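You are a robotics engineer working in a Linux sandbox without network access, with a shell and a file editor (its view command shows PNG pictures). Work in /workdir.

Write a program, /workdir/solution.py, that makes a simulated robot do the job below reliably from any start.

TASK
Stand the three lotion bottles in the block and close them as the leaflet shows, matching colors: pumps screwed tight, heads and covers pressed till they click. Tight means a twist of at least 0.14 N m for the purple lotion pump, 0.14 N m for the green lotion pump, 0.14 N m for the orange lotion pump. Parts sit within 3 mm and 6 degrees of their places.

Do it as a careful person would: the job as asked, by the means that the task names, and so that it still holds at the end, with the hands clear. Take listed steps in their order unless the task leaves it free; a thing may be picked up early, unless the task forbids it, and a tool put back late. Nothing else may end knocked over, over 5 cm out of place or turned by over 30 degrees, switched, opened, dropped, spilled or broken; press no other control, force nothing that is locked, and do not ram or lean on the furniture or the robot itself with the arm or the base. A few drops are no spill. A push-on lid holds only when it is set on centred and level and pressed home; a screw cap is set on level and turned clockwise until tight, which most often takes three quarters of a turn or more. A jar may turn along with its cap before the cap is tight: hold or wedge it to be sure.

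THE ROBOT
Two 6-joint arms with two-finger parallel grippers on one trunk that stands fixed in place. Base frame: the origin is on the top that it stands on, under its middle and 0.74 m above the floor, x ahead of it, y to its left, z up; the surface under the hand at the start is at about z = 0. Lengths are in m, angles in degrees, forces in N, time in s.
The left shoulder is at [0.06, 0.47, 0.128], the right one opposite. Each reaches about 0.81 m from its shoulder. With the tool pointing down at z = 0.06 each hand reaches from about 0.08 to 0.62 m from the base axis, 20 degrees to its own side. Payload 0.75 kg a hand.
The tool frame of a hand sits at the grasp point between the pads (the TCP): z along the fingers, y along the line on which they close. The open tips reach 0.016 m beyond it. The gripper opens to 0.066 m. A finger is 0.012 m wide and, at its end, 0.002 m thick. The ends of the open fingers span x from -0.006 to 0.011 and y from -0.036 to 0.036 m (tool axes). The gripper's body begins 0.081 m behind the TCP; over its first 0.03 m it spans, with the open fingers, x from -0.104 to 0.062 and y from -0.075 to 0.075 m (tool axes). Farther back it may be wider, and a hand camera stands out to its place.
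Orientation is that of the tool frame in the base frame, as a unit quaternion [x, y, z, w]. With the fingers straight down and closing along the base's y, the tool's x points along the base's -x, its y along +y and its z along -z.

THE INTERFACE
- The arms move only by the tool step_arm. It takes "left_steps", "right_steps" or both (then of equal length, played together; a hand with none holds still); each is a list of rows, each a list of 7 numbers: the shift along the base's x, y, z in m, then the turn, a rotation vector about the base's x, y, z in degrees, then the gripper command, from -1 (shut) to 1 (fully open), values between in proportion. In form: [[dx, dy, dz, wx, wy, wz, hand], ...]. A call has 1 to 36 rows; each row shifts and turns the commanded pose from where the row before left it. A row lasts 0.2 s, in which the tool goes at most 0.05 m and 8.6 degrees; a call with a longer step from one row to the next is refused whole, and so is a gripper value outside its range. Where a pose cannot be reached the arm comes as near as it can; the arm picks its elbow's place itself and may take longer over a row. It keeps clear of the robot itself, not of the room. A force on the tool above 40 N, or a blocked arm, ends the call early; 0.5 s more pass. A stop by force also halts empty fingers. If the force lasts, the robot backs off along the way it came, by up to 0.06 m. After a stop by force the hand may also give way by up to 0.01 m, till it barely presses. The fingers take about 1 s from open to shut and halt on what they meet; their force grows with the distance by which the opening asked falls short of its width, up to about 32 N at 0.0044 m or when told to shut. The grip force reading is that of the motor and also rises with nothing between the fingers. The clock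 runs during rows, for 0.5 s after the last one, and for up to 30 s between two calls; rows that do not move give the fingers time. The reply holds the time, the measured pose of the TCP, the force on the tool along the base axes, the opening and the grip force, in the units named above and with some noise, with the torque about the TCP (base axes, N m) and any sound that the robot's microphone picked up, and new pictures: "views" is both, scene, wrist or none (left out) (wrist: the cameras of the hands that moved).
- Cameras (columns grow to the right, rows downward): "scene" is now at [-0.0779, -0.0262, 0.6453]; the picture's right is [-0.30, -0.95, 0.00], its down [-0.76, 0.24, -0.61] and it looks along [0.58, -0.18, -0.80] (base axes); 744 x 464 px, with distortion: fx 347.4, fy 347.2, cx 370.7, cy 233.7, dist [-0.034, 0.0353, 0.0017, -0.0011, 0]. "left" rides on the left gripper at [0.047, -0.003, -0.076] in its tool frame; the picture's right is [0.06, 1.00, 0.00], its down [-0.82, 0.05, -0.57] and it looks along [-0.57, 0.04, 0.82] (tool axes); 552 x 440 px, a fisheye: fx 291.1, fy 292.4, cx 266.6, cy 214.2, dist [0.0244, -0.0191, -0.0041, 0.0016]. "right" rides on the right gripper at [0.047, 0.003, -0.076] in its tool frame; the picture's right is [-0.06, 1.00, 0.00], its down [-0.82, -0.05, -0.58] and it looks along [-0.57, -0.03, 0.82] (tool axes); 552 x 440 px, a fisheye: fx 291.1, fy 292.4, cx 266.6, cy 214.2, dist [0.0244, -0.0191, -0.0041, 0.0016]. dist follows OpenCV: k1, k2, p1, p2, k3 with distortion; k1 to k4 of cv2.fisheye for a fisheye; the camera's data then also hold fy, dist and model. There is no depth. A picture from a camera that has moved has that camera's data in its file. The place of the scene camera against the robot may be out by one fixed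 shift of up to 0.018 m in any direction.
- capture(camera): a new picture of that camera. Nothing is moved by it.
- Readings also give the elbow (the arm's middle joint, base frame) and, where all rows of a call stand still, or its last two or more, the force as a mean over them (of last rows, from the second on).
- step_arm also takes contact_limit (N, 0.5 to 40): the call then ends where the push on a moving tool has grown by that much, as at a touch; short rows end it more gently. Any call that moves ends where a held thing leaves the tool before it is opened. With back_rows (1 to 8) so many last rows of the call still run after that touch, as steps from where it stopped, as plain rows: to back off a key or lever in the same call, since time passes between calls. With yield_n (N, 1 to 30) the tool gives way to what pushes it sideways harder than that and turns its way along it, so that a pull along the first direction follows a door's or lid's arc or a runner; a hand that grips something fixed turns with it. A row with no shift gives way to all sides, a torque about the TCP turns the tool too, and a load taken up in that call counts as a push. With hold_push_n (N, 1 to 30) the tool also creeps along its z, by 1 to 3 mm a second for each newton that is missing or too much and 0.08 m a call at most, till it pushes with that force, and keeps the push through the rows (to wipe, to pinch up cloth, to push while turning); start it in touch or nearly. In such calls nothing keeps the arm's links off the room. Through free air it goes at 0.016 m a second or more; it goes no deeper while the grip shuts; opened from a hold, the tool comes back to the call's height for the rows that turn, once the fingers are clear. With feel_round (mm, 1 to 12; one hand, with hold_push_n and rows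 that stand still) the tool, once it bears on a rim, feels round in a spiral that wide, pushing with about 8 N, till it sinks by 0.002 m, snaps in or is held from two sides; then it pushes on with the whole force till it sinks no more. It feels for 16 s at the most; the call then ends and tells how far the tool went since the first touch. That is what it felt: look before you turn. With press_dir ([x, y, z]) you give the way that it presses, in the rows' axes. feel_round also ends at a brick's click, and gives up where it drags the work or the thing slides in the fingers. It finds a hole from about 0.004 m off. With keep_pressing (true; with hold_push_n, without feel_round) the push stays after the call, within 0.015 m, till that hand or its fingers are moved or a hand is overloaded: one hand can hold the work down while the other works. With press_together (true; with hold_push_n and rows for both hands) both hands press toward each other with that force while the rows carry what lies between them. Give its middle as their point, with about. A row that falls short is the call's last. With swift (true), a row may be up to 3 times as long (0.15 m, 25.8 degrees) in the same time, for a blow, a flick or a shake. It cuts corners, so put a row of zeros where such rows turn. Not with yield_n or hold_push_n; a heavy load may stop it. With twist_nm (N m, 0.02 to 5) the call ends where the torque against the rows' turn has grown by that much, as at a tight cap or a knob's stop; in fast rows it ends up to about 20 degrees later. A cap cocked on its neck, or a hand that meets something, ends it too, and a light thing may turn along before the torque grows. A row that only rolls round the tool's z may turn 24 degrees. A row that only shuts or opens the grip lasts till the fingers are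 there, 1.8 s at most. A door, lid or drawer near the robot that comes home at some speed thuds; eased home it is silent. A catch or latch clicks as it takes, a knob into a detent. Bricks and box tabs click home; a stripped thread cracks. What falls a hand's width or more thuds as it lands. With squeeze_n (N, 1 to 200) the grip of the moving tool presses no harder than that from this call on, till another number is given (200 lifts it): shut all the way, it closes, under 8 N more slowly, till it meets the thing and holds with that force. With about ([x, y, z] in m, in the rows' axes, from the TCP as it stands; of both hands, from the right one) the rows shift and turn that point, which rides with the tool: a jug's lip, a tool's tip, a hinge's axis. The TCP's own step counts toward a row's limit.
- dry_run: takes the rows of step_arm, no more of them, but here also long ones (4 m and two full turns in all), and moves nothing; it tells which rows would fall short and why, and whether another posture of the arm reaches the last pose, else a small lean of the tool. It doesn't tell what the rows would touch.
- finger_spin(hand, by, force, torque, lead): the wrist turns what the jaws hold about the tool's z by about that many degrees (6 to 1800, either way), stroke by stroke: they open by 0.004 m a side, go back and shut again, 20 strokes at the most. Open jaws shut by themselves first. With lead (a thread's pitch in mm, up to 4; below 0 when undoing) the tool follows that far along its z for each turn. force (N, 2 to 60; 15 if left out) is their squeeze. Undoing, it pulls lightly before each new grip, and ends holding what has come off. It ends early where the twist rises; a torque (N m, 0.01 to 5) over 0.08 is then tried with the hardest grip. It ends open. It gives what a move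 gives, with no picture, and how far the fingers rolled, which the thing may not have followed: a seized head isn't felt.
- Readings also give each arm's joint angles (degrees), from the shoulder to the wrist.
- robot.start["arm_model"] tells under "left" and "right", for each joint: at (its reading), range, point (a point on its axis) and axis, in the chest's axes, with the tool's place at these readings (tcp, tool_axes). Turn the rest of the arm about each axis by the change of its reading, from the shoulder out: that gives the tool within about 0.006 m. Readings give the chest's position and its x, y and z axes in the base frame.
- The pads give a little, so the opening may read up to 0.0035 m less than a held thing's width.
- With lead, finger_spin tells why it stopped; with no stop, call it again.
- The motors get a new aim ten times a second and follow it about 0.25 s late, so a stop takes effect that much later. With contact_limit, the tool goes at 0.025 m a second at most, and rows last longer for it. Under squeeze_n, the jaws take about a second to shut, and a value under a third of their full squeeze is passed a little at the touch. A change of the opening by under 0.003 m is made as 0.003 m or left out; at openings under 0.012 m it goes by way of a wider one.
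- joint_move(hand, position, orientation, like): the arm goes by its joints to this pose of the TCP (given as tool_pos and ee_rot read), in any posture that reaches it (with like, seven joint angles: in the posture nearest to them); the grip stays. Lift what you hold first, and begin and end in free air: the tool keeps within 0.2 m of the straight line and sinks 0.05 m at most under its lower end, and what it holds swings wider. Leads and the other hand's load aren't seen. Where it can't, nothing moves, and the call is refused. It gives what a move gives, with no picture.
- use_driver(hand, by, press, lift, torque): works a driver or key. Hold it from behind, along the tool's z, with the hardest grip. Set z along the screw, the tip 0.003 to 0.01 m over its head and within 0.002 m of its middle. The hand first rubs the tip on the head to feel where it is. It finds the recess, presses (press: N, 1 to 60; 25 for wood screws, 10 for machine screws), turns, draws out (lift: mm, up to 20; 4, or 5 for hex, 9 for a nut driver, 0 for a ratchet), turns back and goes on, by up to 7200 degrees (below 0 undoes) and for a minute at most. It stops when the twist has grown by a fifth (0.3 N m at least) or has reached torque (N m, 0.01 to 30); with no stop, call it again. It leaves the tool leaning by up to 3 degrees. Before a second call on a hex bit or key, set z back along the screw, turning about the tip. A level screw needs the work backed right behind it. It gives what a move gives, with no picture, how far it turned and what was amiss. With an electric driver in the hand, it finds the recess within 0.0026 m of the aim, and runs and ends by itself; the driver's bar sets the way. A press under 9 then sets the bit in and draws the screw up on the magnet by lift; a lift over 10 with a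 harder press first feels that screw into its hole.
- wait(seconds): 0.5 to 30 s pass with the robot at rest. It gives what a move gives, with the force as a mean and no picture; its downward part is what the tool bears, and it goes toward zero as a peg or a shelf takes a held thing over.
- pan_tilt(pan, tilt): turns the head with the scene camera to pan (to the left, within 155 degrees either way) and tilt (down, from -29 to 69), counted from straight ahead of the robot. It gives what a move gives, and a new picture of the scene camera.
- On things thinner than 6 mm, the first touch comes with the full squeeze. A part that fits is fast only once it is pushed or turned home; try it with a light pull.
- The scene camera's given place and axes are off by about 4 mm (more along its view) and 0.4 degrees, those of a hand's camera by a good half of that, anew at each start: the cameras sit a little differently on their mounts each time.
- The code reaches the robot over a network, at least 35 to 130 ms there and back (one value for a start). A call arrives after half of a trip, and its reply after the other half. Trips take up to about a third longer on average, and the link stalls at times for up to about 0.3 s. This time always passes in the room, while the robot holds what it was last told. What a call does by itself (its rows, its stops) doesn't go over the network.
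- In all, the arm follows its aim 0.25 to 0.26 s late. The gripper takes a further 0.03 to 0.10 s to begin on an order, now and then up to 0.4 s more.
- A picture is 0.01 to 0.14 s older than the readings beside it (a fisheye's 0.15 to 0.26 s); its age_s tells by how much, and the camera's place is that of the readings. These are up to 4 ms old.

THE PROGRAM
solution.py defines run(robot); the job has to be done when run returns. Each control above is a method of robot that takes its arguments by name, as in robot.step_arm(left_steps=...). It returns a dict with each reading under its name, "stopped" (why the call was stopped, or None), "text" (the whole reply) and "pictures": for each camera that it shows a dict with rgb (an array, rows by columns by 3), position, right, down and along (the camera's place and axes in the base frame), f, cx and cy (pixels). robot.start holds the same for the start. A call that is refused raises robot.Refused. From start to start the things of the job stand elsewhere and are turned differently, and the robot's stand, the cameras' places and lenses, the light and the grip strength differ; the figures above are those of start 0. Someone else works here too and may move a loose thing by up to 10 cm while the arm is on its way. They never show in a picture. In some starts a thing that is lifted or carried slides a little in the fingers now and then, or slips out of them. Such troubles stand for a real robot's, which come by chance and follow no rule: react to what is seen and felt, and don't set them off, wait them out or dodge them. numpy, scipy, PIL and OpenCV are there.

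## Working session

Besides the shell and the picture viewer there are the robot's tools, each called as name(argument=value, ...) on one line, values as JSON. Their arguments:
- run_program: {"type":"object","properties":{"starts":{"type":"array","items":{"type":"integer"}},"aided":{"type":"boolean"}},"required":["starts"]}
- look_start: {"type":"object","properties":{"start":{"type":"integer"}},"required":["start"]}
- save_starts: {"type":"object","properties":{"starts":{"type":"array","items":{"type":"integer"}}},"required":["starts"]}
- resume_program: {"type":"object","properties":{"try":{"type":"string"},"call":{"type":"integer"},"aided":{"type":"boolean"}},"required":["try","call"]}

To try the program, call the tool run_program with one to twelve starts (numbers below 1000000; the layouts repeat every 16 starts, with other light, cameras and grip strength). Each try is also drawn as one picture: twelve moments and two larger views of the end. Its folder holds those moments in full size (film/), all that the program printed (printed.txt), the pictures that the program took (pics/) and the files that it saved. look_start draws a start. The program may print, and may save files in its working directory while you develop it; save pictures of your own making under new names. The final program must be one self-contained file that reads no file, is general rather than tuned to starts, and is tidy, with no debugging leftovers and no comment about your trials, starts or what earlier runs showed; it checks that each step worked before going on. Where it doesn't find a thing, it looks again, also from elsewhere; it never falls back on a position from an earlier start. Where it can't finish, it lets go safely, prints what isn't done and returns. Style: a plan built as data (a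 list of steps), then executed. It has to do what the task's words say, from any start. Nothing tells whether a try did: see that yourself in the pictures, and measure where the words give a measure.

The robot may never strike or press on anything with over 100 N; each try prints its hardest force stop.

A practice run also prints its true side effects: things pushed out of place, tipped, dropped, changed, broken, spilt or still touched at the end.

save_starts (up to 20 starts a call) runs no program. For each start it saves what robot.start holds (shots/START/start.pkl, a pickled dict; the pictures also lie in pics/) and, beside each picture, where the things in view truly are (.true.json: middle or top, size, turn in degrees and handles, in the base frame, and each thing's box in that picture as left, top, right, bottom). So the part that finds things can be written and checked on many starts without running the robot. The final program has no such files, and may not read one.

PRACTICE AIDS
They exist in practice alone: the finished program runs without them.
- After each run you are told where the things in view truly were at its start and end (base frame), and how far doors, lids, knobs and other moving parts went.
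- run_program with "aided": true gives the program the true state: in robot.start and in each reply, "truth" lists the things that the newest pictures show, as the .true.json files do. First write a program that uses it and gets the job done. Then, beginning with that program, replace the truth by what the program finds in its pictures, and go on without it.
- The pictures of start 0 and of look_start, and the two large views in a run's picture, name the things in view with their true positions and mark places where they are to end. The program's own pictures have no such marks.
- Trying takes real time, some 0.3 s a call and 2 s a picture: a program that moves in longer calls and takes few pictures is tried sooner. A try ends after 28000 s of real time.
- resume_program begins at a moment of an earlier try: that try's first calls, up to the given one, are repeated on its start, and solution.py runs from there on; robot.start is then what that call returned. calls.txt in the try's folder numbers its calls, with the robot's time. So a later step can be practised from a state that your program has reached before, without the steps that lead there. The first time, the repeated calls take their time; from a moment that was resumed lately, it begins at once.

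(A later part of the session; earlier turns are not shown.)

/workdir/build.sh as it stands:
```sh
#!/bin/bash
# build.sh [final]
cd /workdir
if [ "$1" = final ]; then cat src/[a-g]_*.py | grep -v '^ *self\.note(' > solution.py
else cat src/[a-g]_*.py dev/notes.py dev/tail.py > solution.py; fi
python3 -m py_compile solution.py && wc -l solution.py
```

run_program(starts=[103,106,110,111,104,96,97,98,99,100,101,102], aided=false)

```text
start 103: the program ran to its end; ended at 1476 s after 541 calls; force stops 0; side effects: none; picture: runs/028_start103/film.png
truly, at the start (base frame, m): capping block middle [0.346, 0.09, 0.027], turned -90.0 degrees; purple lotion bottle middle [0.315, 0.309, 0.053], turned -180.0 degrees; green lotion bottle middle [0.172, 0.253, 0.053], turned -156.0 degrees; orange lotion bottle middle [0.437, 0.27, 0.053], turned 25.0 degrees; purple lotion pump middle [0.222, -0.192, 0.025], turned -79.0 degrees; purple pump head middle [0.224, -0.025, 0.019], turned -111.0 degrees; purple pump cover middle [0.517, -0.157, 0.015], turned -83.0 degrees; green lotion pump middle [0.426, 0.005, 0.025], turned 173.0 degrees; green pump head middle [0.247, 0.228, 0.019], turned -141.0 degrees; green pump cover middle [0.383, -0.203, 0.027], turned 37.0 degrees; orange lotion pump middle [0.461, -0.129, 0.025], turned 171.0 degrees; orange pump head middle [0.223, 0.025, 0.019], turned 42.0 degrees; orange pump cover middle [0.277, -0.258, 0.018], turned -61.0 degrees; pump rack middle [0.336, -0.11, 0.043], turned -90.0 degrees; white prep board middle [0.326, 0.09, 0.005], turned -90.0 degrees; capping leaflet middle [0.593, 0.09, 0.133], turned -90.0 degrees
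truly, at the end (base frame, m): capping block middle [0.346, 0.09, 0.027], turned -90.0 degrees; purple lotion bottle middle [0.354, 0.174, 0.063], turned -90.0 degrees; green lotion bottle middle [0.355, 0.09, 0.063], turned -90.0 degrees; orange lotion bottle middle [0.355, 0.004, 0.063], turned -90.0 degrees; purple lotion pump middle [0.354, 0.174, 0.081], turned 156.0 degrees; purple pump cover middle [0.354, 0.174, 0.127], turned 53.0 degrees; green lotion pump middle [0.355, 0.09, 0.081], turned 12.0 degrees; green pump cover middle [0.355, 0.09, 0.127], turned -40.0 degrees; orange lotion pump middle [0.355, 0.004, 0.081], turned 92.0 degrees; orange pump cover middle [0.355, 0.004, 0.127], turned -73.0 degrees; guest towel middle [0.296, -0.403, 0.019], its own corners [[0.24, -0.293, 0.003], [0.224, -0.432, 0.019], [0.186, -0.512, 0.007], [0.315, -0.306, 0.05]], 33% lying open; pump rack middle [0.336, -0.11, 0.043], turned -90.0 degrees; white prep board middle [0.326, 0.09, 0.005], turned -90.0 degrees
All three bottles are closed.

start 106: the program ran to its end; ended at 1618 s after 608 calls; force stops 0; side effects: none; picture: runs/028_start106/film.png
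truly, at the start (base frame, m): capping block middle [0.34, -0.002, 0.027], turned -89.0 degrees; purple lotion bottle middle [0.341, 0.189, 0.053], turned -75.0 degrees; green lotion bottle middle [0.226, 0.176, 0.053], turned 89.0 degrees; orange lotion bottle middle [0.406, 0.18, 0.053], turned 82.0 degrees; purple lotion pump middle [0.071, -0.153, 0.016], turned -45.0 degrees; purple pump head middle [0.175, -0.081, 0.019], turned -169.0 degrees; purple pump cover middle [0.401, -0.304, 0.027], turned -163.0 degrees; green lotion pump middle [0.425, -0.075, 0.025], turned 133.0 degrees; green pump head middle [0.231, 0.107, 0.019], turned 120.0 degrees; green pump cover middle [0.469, -0.286, 0.027], turned 155.0 degrees; orange lotion pump middle [0.332, -0.202, 0.066], turned -89.0 degrees; orange pump head middle [0.263, 0.244, 0.019], turned 125.0 degrees; orange pump cover middle [0.186, -0.26, 0.028], turned -80.0 degrees; white prep board middle [0.319, -0.002, 0.005], turned -89.0 degrees; capping leaflet middle [0.6, -0.02, 0.133], turned -90.0 degrees; pump rack middle [0.332, -0.202, 0.043], turned -89.0 degrees
truly, at the end (base frame, m): capping block middle [0.34, -0.001, 0.027], turned -89.0 degrees; purple lotion bottle middle [0.348, 0.083, 0.063], turned -89.0 degrees; green lotion bottle middle [0.349, -0.001, 0.063], turned -89.0 degrees; orange lotion bottle middle [0.349, -0.086, 0.063], turned -89.0 degrees; purple lotion pump middle [0.348, 0.083, 0.081], turned 48.0 degrees; purple pump cover middle [0.348, 0.083, 0.127], turned -165.0 degrees; green lotion pump middle [0.349, -0.001, 0.081], turned 133.0 degrees; green pump cover middle [0.349, -0.001, 0.127], turned -177.0 degrees; orange lotion pump middle [0.349, -0.086, 0.081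], turned 86.0 degrees; orange pump cover middle [0.35, -0.086, 0.127], turned -83.0 degrees; guest towel middle [0.296, -0.503, 0.019], its own corners [[0.24, -0.394, 0.003], [0.224, -0.532, 0.019], [0.186, -0.612, 0.007], [0.314, -0.406, 0.05]], 33% lying open; pump rack middle [0.333, -0.202, 0.043], turned -89.0 degrees
All three bottles are closed.

start 110: the program ran to its end; ended at 1785 s after 665 calls; force stops 0; side effects: none; picture: runs/028_start110/film.png
truly, at the start (base frame, m): capping block middle [0.346, 0.09, 0.027], turned -90.0 degrees; purple lotion bottle middle [0.317, 0.269, 0.053], turned 176.0 degrees; green lotion bottle middle [0.2, 0.322, 0.053], turned -30.0 degrees; orange lotion bottle middle [0.446, 0.278, 0.053], turned -118.0 degrees; purple lotion pump middle [0.171, -0.184, 0.016], turned -153.0 degrees; purple pump head middle [0.261, 0.054, 0.019], turned -120.0 degrees; purple pump cover middle [0.425, -0.219, 0.027], turned 56.0 degrees; green lotion pump middle [0.464, -0.122, 0.025], turned 140.0 degrees; green pump head middle [0.15, 0.203, 0.009], turned 80.0 degrees; green pump cover middle [0.342, -0.216, 0.028], turned -54.0 degrees; orange lotion pump middle [0.447, -0.048, 0.025], turned 120.0 degrees; orange pump head middle [0.153, 0.001, 0.009], turned -49.0 degrees; orange pump cover middle [0.169, -0.271, 0.018], turned -139.0 degrees; white prep board middle [0.326, 0.09, 0.005], turned -90.0 degrees; pump rack middle [0.336, -0.11, 0.043], turned -90.0 degrees; capping leaflet middle [0.593, 0.09, 0.133], turned -90.0 degrees
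truly, at the end (base frame, m): capping block middle [0.347, 0.09, 0.027], turned -90.0 degrees; purple lotion bottle middle [0.355, 0.175, 0.063], turned -91.0 degrees; green lotion bottle middle [0.355, 0.09, 0.063], turned -90.0 degrees; orange lotion bottle middle [0.355, 0.005, 0.063], turned -90.0 degrees; purple lotion pump middle [0.355, 0.175, 0.081], turned 52.0 degrees; purple pump cover middle [0.355, 0.175, 0.127], turned 128.0 degrees; green lotion pump middle [0.355, 0.09, 0.081], turned -89.0 degrees; green pump cover middle [0.355, 0.09, 0.127], turned -74.0 degrees; orange lotion pump middle [0.355, 0.005, 0.081], turned -39.0 degrees; orange pump cover middle [0.355, 0.005, 0.127], turned -44.0 degrees; guest towel middle [0.296, -0.403, 0.019], its own corners [[0.24, -0.293, 0.003], [0.224, -0.432, 0.019], [0.186, -0.512, 0.007], [0.315, -0.306, 0.05]], 33% lying open; pump rack middle [0.336, -0.11, 0.043], turned -90.0 degrees; white prep board middle [0.326, 0.09, 0.005], turned -90.0 degrees
Looking again: the green pump is not where it should be.
All three bottles are closed.

start 111: the program ran to its end; ended at 1798 s after 658 calls; force stops 0; side effects: none; picture: runs/028_start111/film.png
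truly, at the start (base frame, m): capping block middle [0.35, 0.121, 0.027], turned -73.0 degrees; purple lotion bottle middle [0.336, 0.305, 0.053], turned -90.0 degrees; green lotion bottle middle [0.17, 0.302, 0.053], turned -159.0 degrees; orange lotion bottle middle [0.407, 0.309, 0.053], turned 24.0 degrees; purple lotion pump middle [0.179, -0.159, 0.025], turned 160.0 degrees; purple pump head middle [0.147, -0.027, 0.009], turned 134.0 degrees; purple pump cover middle [0.471, -0.185, 0.027], turned 55.0 degrees; green lotion pump middle [0.417, -0.062, 0.025], turned 177.0 degrees; green pump head middle [0.18, 0.212, 0.019], turned -39.0 degrees; green pump cover middle [0.371, -0.194, 0.027], turned -84.0 degrees; orange lotion pump middle [0.309, -0.069, 0.025], turned -136.0 degrees; orange pump head middle [0.278, 0.284, 0.019], turned -8.0 degrees; orange pump cover middle [0.245, -0.235, 0.028], turned -94.0 degrees; pump rack middle [0.336, -0.11, 0.043], turned -90.0 degrees; white prep board middle [0.326, 0.09, 0.005], turned -90.0 degrees; capping leaflet middle [0.602, 0.105, 0.133], turned -90.0 degrees
truly, at the end (base frame, m): capping block middle [0.35, 0.121, 0.027], turned -73.0 degrees; purple lotion bottle middle [0.334, 0.204, 0.063], turned -73.0 degrees; green lotion bottle middle [0.358, 0.123, 0.063], turned -74.0 degrees; orange lotion bottle middle [0.383, 0.041, 0.063], turned -74.0 degrees; purple lotion pump middle [0.334, 0.204, 0.081], turned 47.0 degrees; purple pump cover middle [0.334, 0.204, 0.127], turned 88.0 degrees; green lotion pump middle [0.358, 0.123, 0.081], turned 14.0 degrees; green pump cover middle [0.358, 0.123, 0.127], turned -160.0 degrees; orange lotion pump middle [0.383, 0.041, 0.081], turned 27.0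 degrees; orange pump cover middle [0.383, 0.041, 0.127], turned -134.0 degrees; guest towel middle [0.296, -0.403, 0.019], its own corners [[0.24, -0.294, 0.003], [0.224, -0.432, 0.019], [0.186, -0.512, 0.007], [0.314, -0.306, 0.05]], 33% lying open; pump rack middle [0.336, -0.11, 0.043], turned -90.0 degrees; white prep board middle [0.326, 0.09, 0.005], turned -90.0 degrees
Looking again: the orange head was not found.
Looking again: the orange head was not found.
All three bottles are closed.

start 104: the program ran to its end; ended at 1797 s after 696 calls; force stops 0; side effects: none; picture: runs/028_start104/film.png
truly, at the start (base frame, m): capping block middle [0.346, 0.09, 0.027], turned -90.0 degrees; purple lotion bottle middle [0.455, 0.192, 0.053], turned -22.0 degrees; green lotion bottle middle [0.107, 0.226, 0.021], turned 40.0 degrees; orange lotion bottle middle [0.414, 0.291, 0.053], turned 38.0 degrees; purple lotion pump middle [0.214, -0.25, 0.016], turned 31.0 degrees; purple pump head middle [0.264, 0.001, 0.019], turned 37.0 degrees; purple pump cover middle [0.328, -0.27, 0.015], turned 1.0 degrees; green lotion pump middle [0.314, -0.075, 0.025], turned 133.0 degrees; green pump head middle [0.141, 0.205, 0.009], turned -75.0 degrees; green pump cover middle [0.519, -0.206, 0.015], turned -97.0 degrees; orange lotion pump middle [0.421, 0.017, 0.025], turned -179.0 degrees; orange pump head middle [0.249, -0.044, 0.019], turned 34.0 degrees; orange pump cover middle [0.186, -0.071, 0.028], turned 52.0 degrees; white prep board middle [0.326, 0.09, 0.005], turned -90.0 degrees; pump rack middle [0.336, -0.11, 0.043], turned -90.0 degrees; capping leaflet middle [0.602, 0.099, 0.133], turned -90.0 degrees
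truly, at the end (base frame, m): capping block middle [0.346, 0.09, 0.027], turned -90.0 degrees; purple lotion bottle middle [0.354, 0.175, 0.063], turned -90.0 degrees; green lotion bottle middle [0.355, 0.09, 0.063], turned -90.0 degrees; orange lotion bottle middle [0.355, 0.004, 0.063], turned -90.0 degrees; purple lotion pump middle [0.354, 0.175, 0.081], turned 73.0 degrees; purple pump cover middle [0.354, 0.175, 0.127], turned -88.0 degrees; green lotion pump middle [0.355, 0.09, 0.081], turned 175.0 degrees; green pump cover middle [0.355, 0.09, 0.127], turned -16.0 degrees; orange lotion pump middle [0.355, 0.004, 0.081], turned 11.0 degrees; orange pump cover middle [0.355, 0.004, 0.127], turned 73.0 degrees; guest towel middle [0.296, -0.398, 0.018], its own corners [[0.25, -0.29, 0.003], [0.221, -0.424, 0.02], [0.181, -0.501, 0.007], [0.319, -0.3, 0.037]], 34% lying open; pump rack middle [0.336, -0.11, 0.043], turned -90.0 degrees; white prep board middle [0.326, 0.09, 0.005], turned -90.0 degrees
Looking again: the purple cover is not where it should be.
All three bottles are closed.

start 96: the program ran to its end; ended at 1537 s after 593 calls; force stops 0; side effects: none; picture: runs/028_start96/film.png
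truly, at the start (base frame, m): capping block middle [0.346, -0.01, 0.027], turned -90.0 degrees; purple lotion bottle middle [0.354, 0.173, 0.053], turned 0.0 degrees; green lotion bottle middle [0.25, 0.14, 0.053], turned 152.0 degrees; orange lotion bottle middle [0.455, 0.184, 0.053], turned 101.0 degrees; purple lotion pump middle [0.166, -0.206, 0.025], turned -126.0 degrees; purple pump head middle [0.206, -0.121, 0.019], turned 6.0 degrees; purple pump cover middle [0.508, -0.35, 0.015], turned -123.0 degrees; green lotion pump middle [0.429, -0.111, 0.025], turned -112.0 degrees; green pump head middle [0.187, 0.158, 0.019], turned 15.0 degrees; green pump cover middle [0.34, -0.339, 0.028], turned -132.0 degrees; orange lotion pump middle [0.336, -0.21, 0.066], turned -90.0 degrees; orange pump head middle [0.26, -0.088, 0.019], turned 154.0 degrees; orange pump cover middle [0.076, -0.173, 0.018], turned -45.0 degrees; white prep board middle [0.326, -0.01, 0.005], turned -90.0 degrees; guest towel middle [0.296, -0.503, 0.019], its own corners [[0.24, -0.394, 0.003], [0.224, -0.532, 0.019], [0.186, -0.612, 0.007], [0.314, -0.406, 0.05]], 33% lying open; pump rack middle [0.336, -0.21, 0.043], turned -90.0 degrees
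truly, at the end (base frame, m): capping block middle [0.347, -0.01, 0.027], turned -90.0 degrees; purple lotion bottle middle [0.355, 0.075, 0.063], turned -90.0 degrees; green lotion bottle middle [0.355, -0.009, 0.063], turned -90.0 degrees; orange lotion bottle middle [0.355, -0.095, 0.063], turned -90.0 degrees; purple lotion pump middle [0.355, 0.075, 0.081], turned -151.0 degrees; purple pump cover middle [0.356, 0.075, 0.127], turned 21.0 degrees; green lotion pump middle [0.355, -0.009, 0.081], turned -11.0 degrees; green pump cover middle [0.355, -0.009, 0.127], turned -113.0 degrees; orange lotion pump middle [0.355, -0.095, 0.081], turned 67.0 degrees; orange pump cover middle [0.355, -0.095, 0.127], turned -77.0 degrees; guest towel middle [0.296, -0.503, 0.019], its own corners [[0.24, -0.394, 0.003], [0.224, -0.532, 0.019], [0.186, -0.612, 0.007], [0.314, -0.406, 0.05]], 33% lying open; pump rack middle [0.336, -0.21, 0.043], turned -90.0 degrees
All three bottles are closed.

start 97: the program ran to its end; ended at 1419 s after 554 calls; force stops 0; side effects: none; picture: runs/028_start97/film.png
truly, at the start (base frame, m): capping block middle [0.386, 0.106, 0.027], turned 97.0 degrees; purple lotion bottle middle [0.336, 0.305, 0.053], turned -90.0 degrees; green lotion bottle middle [0.226, 0.277, 0.053], turned 170.0 degrees; orange lotion bottle middle [0.426, 0.281, 0.053], turned 176.0 degrees; purple lotion pump middle [0.186, -0.121, 0.025], turned -166.0 degrees; purple pump head middle [0.226, 0.048, 0.019], turned -74.0 degrees; purple pump cover middle [0.448, -0.234, 0.027], turned -9.0 degrees; green lotion pump middle [0.421, -0.11, 0.066], turned -90.0 degrees; green pump head middle [0.156, 0.278, 0.009], turned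 -64.0 degrees; green pump cover middle [0.339, -0.215, 0.028], turned 136.0 degrees; orange lotion pump middle [0.344, -0.078, 0.025], turned 166.0 degrees; orange pump head middle [0.268, 0.068, 0.019], turned 25.0 degrees; orange pump cover middle [0.259, -0.219, 0.028], turned 90.0 degrees; pump rack middle [0.336, -0.11, 0.043], turned -90.0 degrees; white prep board middle [0.326, 0.09, 0.005], turned -90.0 degrees; guest towel middle [0.296, -0.403, 0.019], its own corners [[0.24, -0.293, 0.003], [0.224, -0.432, 0.019], [0.186, -0.512, 0.007], [0.315, -0.306, 0.05]], 33% lying open
truly, at the end (base frame, m): capping block middle [0.386, 0.106, 0.027], turned 97.0 degrees; purple lotion bottle middle [0.388, 0.02, 0.063], turned 96.0 degrees; green lotion bottle middle [0.379, 0.105, 0.063], turned 97.0 degrees; orange lotion bottle middle [0.369, 0.189, 0.063], turned 97.0 degrees; purple lotion pump middle [0.388, 0.02, 0.081], turned 70.0 degrees; purple pump cover middle [0.388, 0.02, 0.127], turned 17.0 degrees; green lotion pump middle [0.379, 0.105, 0.081], turned 0.0 degrees; green pump cover middle [0.379, 0.105, 0.127], turned 44.0 degrees; orange lotion pump middle [0.369, 0.189, 0.081], turned 169.0 degrees; orange pump cover middle [0.369, 0.189, 0.127], turned 156.0 degrees; guest towel middle [0.296, -0.403, 0.019], its own corners [[0.24, -0.293, 0.003], [0.224, -0.432, 0.019], [0.186, -0.512, 0.007], [0.315, -0.306, 0.05]], 33% lying open; pump rack middle [0.337, -0.11, 0.043], turned -90.0 degrees; white prep board middle [0.326, 0.09, 0.005], turned -90.0 degrees
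All three bottles are closed.

start 98: the program ran to its end; ended at 1932 s after 713 calls; force stops 0; side effects: none; picture: runs/028_start98/film.png
truly, at the start (base frame, m): capping block middle [0.346, 0.09, 0.027], turned -90.0 degrees; purple lotion bottle middle [0.437, 0.162, 0.053], turned 11.0 degrees; green lotion bottle middle [0.237, 0.251, 0.053], turned 85.0 degrees; orange lotion bottle middle [0.455, 0.08, 0.053], turned -86.0 degrees; purple lotion pump middle [0.171, -0.166, 0.016], turned -177.0 degrees; purple pump head middle [0.175, -0.002, 0.019], turned -76.0 degrees; purple pump cover middle [0.39, -0.225, 0.027], turned 161.0 degrees; green lotion pump middle [0.412, -0.085, 0.028], turned 172.0 degrees; green pump head middle [0.145, 0.3, 0.009], turned -87.0 degrees; green pump cover middle [0.303, -0.234, 0.028], turned 138.0 degrees; orange lotion pump middle [0.336, -0.11, 0.066], turned -90.0 degrees; orange pump head middle [0.169, -0.045, 0.019], turned -135.0 degrees; orange pump cover middle [0.163, -0.301, 0.018], turned -83.0 degrees; pump rack middle [0.336, -0.11, 0.043], turned -90.0 degrees; white prep board middle [0.326, 0.09, 0.005], turned -90.0 degrees; capping leaflet middle [0.593, 0.09, 0.133], turned -90.0 degrees
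truly, at the end (base frame, m): capping block middle [0.347, 0.09, 0.027], turned -90.0 degrees; purple lotion bottle middle [0.355, 0.174, 0.063], turned -90.0 degrees; green lotion bottle middle [0.355, 0.089, 0.063], turned -90.0 degrees; orange lotion bottle middle [0.355, 0.005, 0.063], turned -90.0 degrees; purple lotion pump middle [0.355, 0.174, 0.081], turned 42.0 degrees; purple pump cover middle [0.355, 0.174, 0.127], turned -148.0 degrees; green lotion pump middle [0.355, 0.089, 0.081], turned -159.0 degrees; green pump cover middle [0.356, 0.089, 0.127], turned -164.0 degrees; orange lotion pump middle [0.355, 0.005, 0.081], turned 135.0 degrees; orange pump cover middle [0.355, 0.005, 0.127], turned 50.0 degrees; guest towel middle [0.296, -0.403, 0.019], its own corners [[0.24, -0.294, 0.003], [0.224, -0.432, 0.019], [0.186, -0.512, 0.007], [0.314, -0.306, 0.05]], 33% lying open; pump rack middle [0.337, -0.11, 0.043], turned -90.0 degrees; white prep board middle [0.326, 0.09, 0.005], turned -90.0 degrees
Looking again: the hand could not be brought into place.
Looking again: the green head is not where it should be.
All three bottles are closed.

start 99: the program ran to its end; ended at 1543 s after 587 calls; force stops 0; side effects: none; picture: runs/028_start99/film.png
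truly, at the start (base frame, m): capping block middle [0.346, 0.14, 0.027], turned -90.0 degrees; purple lotion bottle middle [0.451, 0.33, 0.053], turned 24.0 degrees; green lotion bottle middle [0.1, 0.315, 0.021], turned 38.0 degrees; orange lotion bottle middle [0.451, 0.012, 0.053], turned -85.0 degrees; purple lotion pump middle [0.138, -0.053, 0.016], turned -89.0 degrees; purple pump head middle [0.273, 0.038, 0.019], turned -95.0 degrees; purple pump cover middle [0.378, -0.162, 0.027], turned -5.0 degrees; green lotion pump middle [0.436, 0.092, 0.025], turned 167.0 degrees; green pump head middle [0.137, 0.271, 0.009], turned -174.0 degrees; green pump cover middle [0.307, -0.184, 0.028], turned -32.0 degrees; orange lotion pump middle [0.432, 0.17, 0.025], turned -179.0 degrees; orange pump head middle [0.172, 0.016, 0.019], turned -12.0 degrees; orange pump cover middle [0.222, -0.182, 0.028], turned -136.0 degrees; white prep board middle [0.326, 0.14, 0.005], turned -90.0 degrees; pump rack middle [0.336, -0.06, 0.043], turned -90.0 degrees; capping leaflet middle [0.602, 0.128, 0.133], turned -90.0 degrees
truly, at the end (base frame, m): capping block middle [0.346, 0.139, 0.027], turned -90.0 degrees; purple lotion bottle middle [0.354, 0.225, 0.063], turned -90.0 degrees; green lotion bottle middle [0.354, 0.139, 0.063], turned -90.0 degrees; orange lotion bottle middle [0.355, 0.054, 0.063], turned -90.0 degrees; purple lotion pump middle [0.354, 0.225, 0.081], turned -149.0 degrees; purple pump cover middle [0.354, 0.225, 0.127], turned 68.0 degrees; green lotion pump middle [0.354, 0.139, 0.081], turned 72.0 degrees; green pump cover middle [0.354, 0.139, 0.127], turned -123.0 degrees; orange lotion pump middle [0.355, 0.054, 0.081], turned -156.0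 degrees; orange pump cover middle [0.355, 0.054, 0.127], turned -107.0 degrees; guest towel middle [0.296, -0.353, 0.019], its own corners [[0.24, -0.244, 0.003], [0.224, -0.382, 0.019], [0.186, -0.462, 0.007], [0.314, -0.256, 0.05]], 33% lying open; white prep board middle [0.326, 0.14, 0.005], turned -90.0 degrees; pump rack middle [0.336, -0.06, 0.043], turned -90.0 degrees
All three bottles are closed.

start 100: the program ran to its end; ended at 1791 s after 661 calls; force stops 0; side effects: none; picture: runs/028_start100/film.png
truly, at the start (base frame, m): capping block middle [0.346, 0.09, 0.027], turned -90.0 degrees; purple lotion bottle middle [0.339, 0.285, 0.053], turned 150.0 degrees; green lotion bottle middle [0.221, 0.243, 0.053], turned -113.0 degrees; orange lotion bottle middle [0.451, 0.047, 0.053], turned -35.0 degrees; purple lotion pump middle [0.153, -0.118, 0.016], turned -34.0 degrees; purple pump head middle [0.224, 0.113, 0.019], turned 29.0 degrees; purple pump cover middle [0.392, -0.219, 0.027], turned -109.0 degrees; green lotion pump middle [0.45, -0.068, 0.025], turned -167.0 degrees; green pump head middle [0.189, 0.321, 0.019], turned -80.0 degrees; green pump cover middle [0.519, -0.186, 0.015], turned -92.0 degrees; orange lotion pump middle [0.438, 0.169, 0.025], turned -112.0 degrees; orange pump head middle [0.273, -0.05, 0.019], turned 84.0 degrees; orange pump cover middle [0.215, -0.197, 0.028], turned -76.0 degrees; pump rack middle [0.336, -0.11, 0.043], turned -90.0 degrees; white prep board middle [0.326, 0.09, 0.005], turned -90.0 degrees; capping leaflet middle [0.594, 0.115, 0.133], turned -90.0 degrees
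truly, at the end (base frame, m): capping block middle [0.346, 0.09, 0.027], turned -90.0 degrees; purple lotion bottle middle [0.355, 0.174, 0.063], turned -90.0 degrees; green lotion bottle middle [0.355, 0.089, 0.063], turned -90.0 degrees; orange lotion bottle middle [0.355, 0.005, 0.063], turned -90.0 degrees; purple lotion pump middle [0.355, 0.174, 0.081], turned 49.0 degrees; purple pump cover middle [0.355, 0.174, 0.127], turned -152.0 degrees; green lotion pump middle [0.355, 0.089, 0.081], turned 15.0 degrees; green pump cover middle [0.355, 0.089, 0.127], turned -135.0 degrees; orange lotion pump middle [0.355, 0.005, 0.081], turned -23.0 degrees; orange pump cover middle [0.355, 0.005, 0.127], turned -74.0 degrees; guest towel middle [0.296, -0.403, 0.019], its own corners [[0.24, -0.294, 0.003], [0.224, -0.432, 0.019], [0.186, -0.512, 0.007], [0.314, -0.306, 0.05]], 33% lying open; pump rack middle [0.336, -0.11, 0.043], turned -90.0 degrees; white prep board middle [0.326, 0.09, 0.005], turned -90.0 degrees
Looking again: the purple cover is not where it should be.
All three bottles are closed.

start 101: the program ran to its end; ended at 2624 s after 924 calls; force stops 0; side effects: none; picture: runs/028_start101/film.png
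truly, at the start (base frame, m): capping block middle [0.346, 0.09, 0.027], turned -90.0 degrees; purple lotion bottle middle [0.441, 0.15, 0.053], turned -173.0 degrees; green lotion bottle middle [0.251, 0.305, 0.053], turned -90.0 degrees; orange lotion bottle middle [0.45, 0.302, 0.053], turned 127.0 degrees; purple lotion pump middle [0.225, -0.274, 0.015], turned -97.0 degrees; purple pump head middle [0.22, 0.141, 0.019], turned -21.0 degrees; purple pump cover middle [0.451, -0.271, 0.015], turned -176.0 degrees; green lotion pump middle [0.443, 0.207, 0.025], turned -146.0 degrees; green pump head middle [0.186, 0.276, 0.019], turned -33.0 degrees; green pump cover middle [0.371, -0.181, 0.027], turned -59.0 degrees; orange lotion pump middle [0.43, 0.028, 0.025], turned -136.0 degrees; orange pump head middle [0.253, 0.026, 0.019], turned 141.0 degrees; orange pump cover middle [0.179, -0.142, 0.028], turned 145.0 degrees; pump rack middle [0.336, -0.11, 0.043], turned -90.0 degrees; white prep board middle [0.326, 0.09, 0.005], turned -90.0 degrees; capping leaflet middle [0.599, 0.112, 0.133], turned -91.0 degrees
truly, at the end (base frame, m): capping block middle [0.346, 0.09, 0.027], turned -90.0 degrees; purple lotion bottle middle [0.355, 0.175, 0.063], turned -90.0 degrees; green lotion bottle middle [0.355, 0.09, 0.063], turned -89.0 degrees; orange lotion bottle middle [0.355, 0.006, 0.063], turned -90.0 degrees; purple lotion pump middle [0.355, 0.175, 0.081], turned 139.0 degrees; purple pump cover middle [0.355, 0.175, 0.127], turned -63.0 degrees; green lotion pump middle [0.355, 0.09, 0.081], turned 30.0 degrees; green pump cover middle [0.355, 0.09, 0.127], turned -75.0 degrees; orange lotion pump middle [0.355, 0.006, 0.081], turned -99.0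 degrees; orange pump cover middle [0.355, 0.006, 0.127], turned 134.0 degrees; guest towel middle [0.295, -0.401, 0.019], its own corners [[0.235, -0.29, 0.003], [0.224, -0.432, 0.018], [0.186, -0.512, 0.007], [0.31, -0.304, 0.044]], 33% lying open; pump rack middle [0.336, -0.11, 0.043], turned -90.0 degrees; white prep board middle [0.326, 0.09, 0.005], turned -90.0 degrees
Looking again: the green bottle does not go in.
Looking again: the hand could not be brought into place.
Looking again: the green bottle does not go in.
Looking again: the orange pump is not where it should be.
All three bottles are closed.

start 102: the program ran to its end; ended at 1777 s after 682 calls; force stops 0; side effects: none; picture: runs/028_start102/film.png
truly, at the start (base frame, m): capping block middle [0.346, 0.09, 0.027], turned -90.0 degrees; purple lotion bottle middle [0.36, 0.271, 0.053], turned 85.0 degrees; green lotion bottle middle [0.217, 0.205, 0.053], turned -123.0 degrees; orange lotion bottle middle [0.437, 0.077, 0.053], turned -88.0 degrees; purple lotion pump middle [0.153, -0.075, 0.024], turned -138.0 degrees; purple pump head middle [0.242, 0.012, 0.019], turned -176.0 degrees; purple pump cover middle [0.483, -0.175, 0.027], turned -35.0 degrees; green lotion pump middle [0.435, -0.071, 0.025], turned 113.0 degrees; green pump head middle [0.155, 0.298, 0.009], turned -99.0 degrees; green pump cover middle [0.288, -0.178, 0.028], turned -90.0 degrees; orange lotion pump middle [0.434, 0.141, 0.025], turned -95.0 degrees; orange pump head middle [0.194, -0.019, 0.019], turned -63.0 degrees; orange pump cover middle [0.189, -0.213, 0.028], turned -117.0 degrees; pump rack middle [0.336, -0.11, 0.043], turned -90.0 degrees; white prep board middle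 [0.326, 0.09, 0.005], turned -90.0 degrees; guest towel middle [0.296, -0.403, 0.019], its own corners [[0.24, -0.294, 0.003], [0.224, -0.432, 0.019], [0.186, -0.512, 0.007], [0.314, -0.306, 0.05]], 33% lying open
truly, at the end (base frame, m): capping block middle [0.346, 0.089, 0.027], turned -90.0 degrees; purple lotion bottle middle [0.354, 0.175, 0.063], turned -90.0 degrees; green lotion bottle middle [0.355, 0.089, 0.063], turned -90.0 degrees; orange lotion bottle middle [0.355, 0.004, 0.063], turned -90.0 degrees; purple lotion pump middle [0.355, 0.175, 0.081], turned -152.0 degrees; purple pump cover middle [0.355, 0.175, 0.127], turned -21.0 degrees; green lotion pump middle [0.355, 0.089, 0.081], turned -93.0 degrees; green pump cover middle [0.355, 0.089, 0.127], turned -120.0 degrees; orange lotion pump middle [0.355, 0.004, 0.081], turned -97.0 degrees; orange pump cover middle [0.355, 0.004, 0.127], turned -143.0 degrees; guest towel middle [0.296, -0.403, 0.019], its own corners [[0.24, -0.294, 0.003], [0.224, -0.432, 0.019], [0.186, -0.512, 0.007], [0.314, -0.306, 0.05]], 33% lying open; pump rack middle [0.336, -0.11, 0.043], turned -90.0 degrees; white prep board middle [0.326, 0.09, 0.005], turned -90.0 degrees
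Looking again: the purple head does not sit right.
All three bottles are closed.
```

```bash
cd /workdir
ls runs/028_start101 | head; ls runs/028_start101/pics | wc -l; head -c 1500 runs/028_start101/calls.txt; md5sum solution.py
```

```text
calls.txt
film
film.png
pics
printed.txt
solution.py
438
1 1.2 s step_arm
2 4.4 s step_arm
3 7.6 s step_arm
4 8.8 s pan_tilt
5 20.4 s step_arm
6 23.8 s step_arm
7 24.9 s step_arm
8 29.3 s step_arm
9 30.4 s step_arm
10 33.3 s step_arm
11 34.3 s step_arm
12 37.2 s step_arm
13 38.3 s step_arm
14 46.0 s step_arm
15 47.0 s step_arm
16 52.4 s step_arm
17 53.4 s step_arm
18 60.7 s step_arm
19 61.7 s step_arm
20 66.2 s step_arm
21 67.3 s step_arm
22 70.8 s step_arm
23 71.8 s step_arm
24 74.6 s step_arm
25 75.6 s step_arm
26 80.1 s step_arm
27 84.3 s step_arm
28 87.8 s step_arm
29 88.8 s step_arm
30 92.5 s step_arm
31 93.5 s step_arm
32 96.5 s step_arm
33 97.5 s step_arm
34 100.4 s step_arm
35 101.4 s step_arm
36 109.1 s step_arm
37 110.2 s step_arm
38 115.5 s step_arm
39 116.5 s step_arm
40 123.8 s step_arm
41 124.9 s step_arm
42 129.6 s step_arm
43 130.6 s step_arm
44 134.3 s step_arm
45 135.4 s step_arm
46 138.1 s step_arm
47 139.1 s step_arm
48 143.8 s step_arm
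49 148.3 s step_arm
50 181.9 s step_arm
51 182.9 s step_arm
52 189.7 s step_arm
53 190.7 s step_arm
54 197.1 s step_arm
55 203.1 s step_arm
56 204.2 s step_arm
57 240.6 s step_arm
58 247.0 s step_arm
59 248.0 s step_arm
60 249.9 s step_arm
61 252.3 s step_arm
62 253.8 s step_arm
63 255.2 s step_arm
64 256.6 s step_arm
65 258.0 s step_arm
66 260.0 s step_arm
67 262.6 s step_arm
68 263.7 s step_arm
69 269.9 s step_arm
70 275.5 s step_arm
71 276.5 s step_arm
72 278.4 s step_arm
73 280.4 s step_arm
74 281.9 s step_arm
75 283.3 s step_arm
76 284.7 s step_arm
77 286.1 s step_arm
78 2872639044715a7d53769f03502bad1fd3e  solution.py
```

View /workdir/runs/028_start101/film.png

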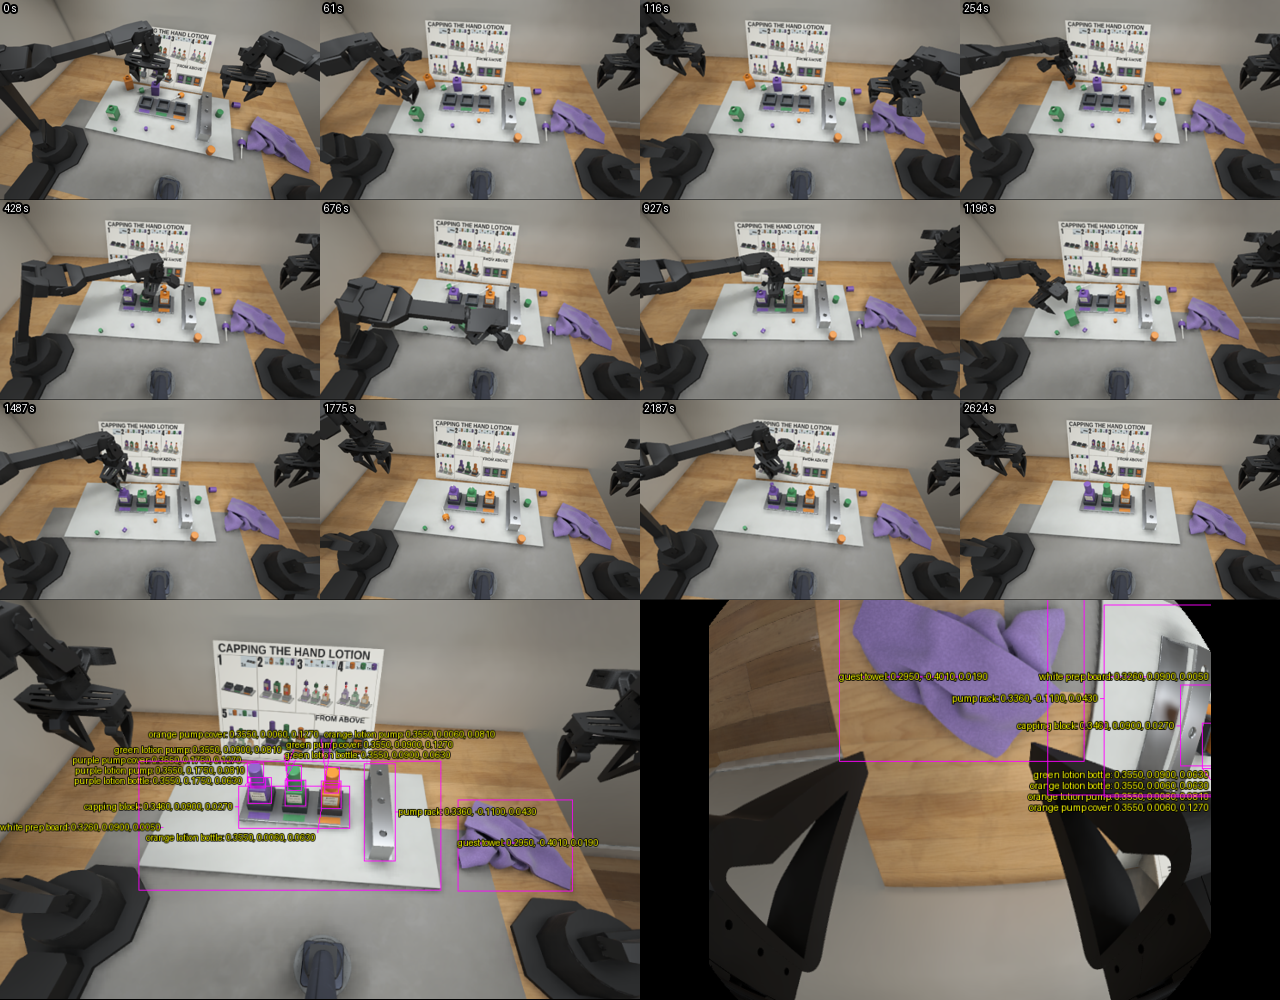

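```bash
cd /workdir && ./build.sh
```

```text
2184 solution.py
```

run_program(starts=[101,111,102,98], aided=true)

```text
start 101: the program ran to its end; ended at 1503 s after 569 calls; force stops 0; side effects: none; picture: runs/029_start101/film.png
truly, at the start (base frame, m): capping block middle [0.346, 0.09, 0.027], turned -90.0 degrees; purple lotion bottle middle [0.441, 0.15, 0.053], turned -173.0 degrees; green lotion bottle middle [0.251, 0.305, 0.053], turned -90.0 degrees; orange lotion bottle middle [0.45, 0.302, 0.053], turned 127.0 degrees; purple lotion pump middle [0.225, -0.274, 0.015], turned -97.0 degrees; purple pump head middle [0.22, 0.141, 0.019], turned -21.0 degrees; purple pump cover middle [0.451, -0.271, 0.015], turned -176.0 degrees; green lotion pump middle [0.443, 0.207, 0.025], turned -146.0 degrees; green pump head middle [0.186, 0.276, 0.019], turned -33.0 degrees; green pump cover middle [0.371, -0.181, 0.027], turned -59.0 degrees; orange lotion pump middle [0.43, 0.028, 0.025], turned -136.0 degrees; orange pump head middle [0.253, 0.026, 0.019], turned 141.0 degrees; orange pump cover middle [0.179, -0.142, 0.028], turned 145.0 degrees; pump rack middle [0.336, -0.11, 0.043], turned -90.0 degrees; white prep board middle [0.326, 0.09, 0.005], turned -90.0 degrees; capping leaflet middle [0.599, 0.112, 0.133], turned -91.0 degrees
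truly, at the end (base frame, m): capping block middle [0.346, 0.09, 0.027], turned -90.0 degrees; purple lotion bottle middle [0.355, 0.175, 0.063], turned -90.0 degrees; green lotion bottle middle [0.355, 0.089, 0.063], turned -90.0 degrees; orange lotion bottle middle [0.355, 0.004, 0.063], turned -90.0 degrees; purple lotion pump middle [0.355, 0.175, 0.081], turned 131.0 degrees; purple pump cover middle [0.355, 0.175, 0.127], turned -116.0 degrees; green lotion pump middle [0.355, 0.089, 0.081], turned 29.0 degrees; green pump cover middle [0.355, 0.089, 0.127], turned -75.0 degrees; orange lotion pump middle [0.355, 0.004, 0.081], turned -25.0 degrees; orange pump cover middle [0.355, 0.004, 0.127], turned 145.0 degrees; guest towel middle [0.295, -0.401, 0.019], its own corners [[0.237, -0.29, 0.003], [0.224, -0.432, 0.018], [0.186, -0.512, 0.007], [0.31, -0.304, 0.043]], 34% lying open; pump rack middle [0.336, -0.11, 0.043], turned -90.0 degrees; white prep board middle [0.326, 0.09, 0.005], turned -90.0 degrees
All three bottles are closed.
cpu 133 calls 570

start 111: the program ran to its end; ended at 1804 s after 660 calls; force stops 0; side effects: none; picture: runs/029_start111/film.png
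truly, at the start (base frame, m): capping block middle [0.35, 0.121, 0.027], turned -73.0 degrees; purple lotion bottle middle [0.336, 0.305, 0.053], turned -90.0 degrees; green lotion bottle middle [0.17, 0.302, 0.053], turned -159.0 degrees; orange lotion bottle middle [0.407, 0.309, 0.053], turned 24.0 degrees; purple lotion pump middle [0.179, -0.159, 0.025], turned 160.0 degrees; purple pump head middle [0.147, -0.027, 0.009], turned 134.0 degrees; purple pump cover middle [0.471, -0.185, 0.027], turned 55.0 degrees; green lotion pump middle [0.417, -0.062, 0.025], turned 177.0 degrees; green pump head middle [0.18, 0.212, 0.019], turned -39.0 degrees; green pump cover middle [0.371, -0.194, 0.027], turned -84.0 degrees; orange lotion pump middle [0.309, -0.069, 0.025], turned -136.0 degrees; orange pump head middle [0.278, 0.284, 0.019], turned -8.0 degrees; orange pump cover middle [0.245, -0.235, 0.028], turned -94.0 degrees; pump rack middle [0.336, -0.11, 0.043], turned -90.0 degrees; white prep board middle [0.326, 0.09, 0.005], turned -90.0 degrees; capping leaflet middle [0.602, 0.105, 0.133], turned -90.0 degrees
truly, at the end (base frame, m): capping block middle [0.351, 0.121, 0.027], turned -73.0 degrees; purple lotion bottle middle [0.335, 0.204, 0.063], turned -73.0 degrees; green lotion bottle middle [0.359, 0.124, 0.063], turned -74.0 degrees; orange lotion bottle middle [0.383, 0.042, 0.063], turned -73.0 degrees; purple lotion pump middle [0.335, 0.204, 0.081], turned 47.0 degrees; purple pump cover middle [0.335, 0.204, 0.127], turned 53.0 degrees; green lotion pump middle [0.359, 0.124, 0.081], turned 98.0 degrees; green pump cover middle [0.359, 0.124, 0.127], turned -160.0 degrees; orange lotion pump middle [0.383, 0.042, 0.081], turned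 25.0 degrees; orange pump cover middle [0.384, 0.042, 0.127], turned -129.0 degrees; guest towel middle [0.296, -0.403, 0.019], its own corners [[0.24, -0.294, 0.003], [0.224, -0.432, 0.019], [0.186, -0.512, 0.007], [0.314, -0.306, 0.05]], 33% lying open; pump rack middle [0.336, -0.11, 0.043], turned -90.0 degrees; white prep board middle [0.326, 0.09, 0.005], turned -90.0 degrees
Looking again: the orange head was not found.
Looking again: the purple cover is not where it should be.
All three bottles are closed.
cpu 150 calls 661

start 102: the program ran to its end; ended at 1699 s after 661 calls; force stops 0; side effects: none; picture: runs/029_start102/film.png
truly, at the start (base frame, m): capping block middle [0.346, 0.09, 0.027], turned -90.0 degrees; purple lotion bottle middle [0.36, 0.271, 0.053], turned 85.0 degrees; green lotion bottle middle [0.217, 0.205, 0.053], turned -123.0 degrees; orange lotion bottle middle [0.437, 0.077, 0.053], turned -88.0 degrees; purple lotion pump middle [0.153, -0.075, 0.024], turned -138.0 degrees; purple pump head middle [0.242, 0.012, 0.019], turned -176.0 degrees; purple pump cover middle [0.483, -0.175, 0.027], turned -35.0 degrees; green lotion pump middle [0.435, -0.071, 0.025], turned 113.0 degrees; green pump head middle [0.155, 0.298, 0.009], turned -99.0 degrees; green pump cover middle [0.288, -0.178, 0.028], turned -90.0 degrees; orange lotion pump middle [0.434, 0.141, 0.025], turned -95.0 degrees; orange pump head middle [0.194, -0.019, 0.019], turned -63.0 degrees; orange pump cover middle [0.189, -0.213, 0.028], turned -117.0 degrees; pump rack middle [0.336, -0.11, 0.043], turned -90.0 degrees; white prep board middle [0.326, 0.09, 0.005], turned -90.0 degrees; guest towel middle [0.296, -0.403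, 0.019], its own corners [[0.24, -0.294, 0.003], [0.224, -0.432, 0.019], [0.186, -0.512, 0.007], [0.314, -0.306, 0.05]], 33% lying open
truly, at the end (base frame, m): capping block middle [0.347, 0.09, 0.027], turned -90.0 degrees; purple lotion bottle middle [0.356, 0.174, 0.063], turned -90.0 degrees; green lotion bottle middle [0.356, 0.09, 0.063], turned -90.0 degrees; orange lotion bottle middle [0.356, 0.004, 0.063], turned -90.0 degrees; purple lotion pump middle [0.356, 0.174, 0.081], turned -111.0 degrees; purple pump cover middle [0.356, 0.174, 0.127], turned 91.0 degrees; green lotion pump middle [0.356, 0.09, 0.081], turned -131.0 degrees; green pump cover middle [0.356, 0.09, 0.127], turned -107.0 degrees; orange lotion pump middle [0.356, 0.004, 0.081], turned -99.0 degrees; orange pump cover middle [0.356, 0.004, 0.127], turned -164.0 degrees; guest towel middle [0.296, -0.403, 0.019], its own corners [[0.24, -0.294, 0.003], [0.224, -0.432, 0.019], [0.186, -0.512, 0.007], [0.314, -0.306, 0.05]], 33% lying open; pump rack middle [0.337, -0.11, 0.043], turned -90.0 degrees; white prep board middle [0.327, 0.09, 0.005], turned -90.0 degrees
All three bottles are closed.
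cpu 96 calls 662

start 98: the program ran to its end; ended at 2393 s after 881 calls; force stops 0; side effects: none; picture: runs/029_start98/film.png
truly, at the start (base frame, m): capping block middle [0.346, 0.09, 0.027], turned -90.0 degrees; purple lotion bottle middle [0.437, 0.162, 0.053], turned 11.0 degrees; green lotion bottle middle [0.237, 0.251, 0.053], turned 85.0 degrees; orange lotion bottle middle [0.455, 0.08, 0.053], turned -86.0 degrees; purple lotion pump middle [0.171, -0.166, 0.016], turned -177.0 degrees; purple pump head middle [0.175, -0.002, 0.019], turned -76.0 degrees; purple pump cover middle [0.39, -0.225, 0.027], turned 161.0 degrees; green lotion pump middle [0.412, -0.085, 0.028], turned 172.0 degrees; green pump head middle [0.145, 0.3, 0.009], turned -87.0 degrees; green pump cover middle [0.303, -0.234, 0.028], turned 138.0 degrees; orange lotion pump middle [0.336, -0.11, 0.066], turned -90.0 degrees; orange pump head middle [0.169, -0.045, 0.019], turned -135.0 degrees; orange pump cover middle [0.163, -0.301, 0.018], turned -83.0 degrees; pump rack middle [0.336, -0.11, 0.043], turned -90.0 degrees; white prep board middle [0.326, 0.09, 0.005], turned -90.0 degrees; capping leaflet middle [0.593, 0.09, 0.133], turned -90.0 degrees
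truly, at the end (base frame, m): capping block middle [0.347, 0.089, 0.027], turned -90.0 degrees; purple lotion bottle middle [0.355, 0.174, 0.063], turned -90.0 degrees; green lotion bottle middle [0.355, 0.089, 0.063], turned -88.0 degrees; orange lotion bottle middle [0.355, 0.004, 0.063], turned -91.0 degrees; purple lotion pump middle [0.355, 0.174, 0.081], turned 58.0 degrees; purple pump cover middle [0.355, 0.174, 0.127], turned -143.0 degrees; green lotion pump middle [0.355, 0.089, 0.081], turned -92.0 degrees; green pump head middle [0.145, 0.3, 0.009], turned -87.0 degrees; green pump cover middle [0.303, -0.234, 0.028], turned 138.0 degrees; orange lotion pump middle [0.355, 0.004, 0.081], turned 129.0 degrees; orange pump cover middle [0.355, 0.004, 0.127], turned 48.0 degrees; guest towel middle [0.296, -0.403, 0.019], its own corners [[0.24, -0.294, 0.003], [0.224, -0.432, 0.019], [0.186, -0.512, 0.007], [0.314, -0.306, 0.05]], 33% lying open; pump rack middle [0.336, -0.11, 0.043], turned -90.0 degrees; white prep board middle [0.326, 0.09, 0.005], turned -90.0 degrees
Looking again: the hand could not be brought into place.
Looking again: the hand could not be brought into place.
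Looking again: the hand could not be brought into place.
Looking again: the hand could not be brought into place.
Looking again: the hand could not be brought into place.
Looking again: the hand could not be brought into place.
Not done: green head, green cover.
cpu 201 calls 882
```

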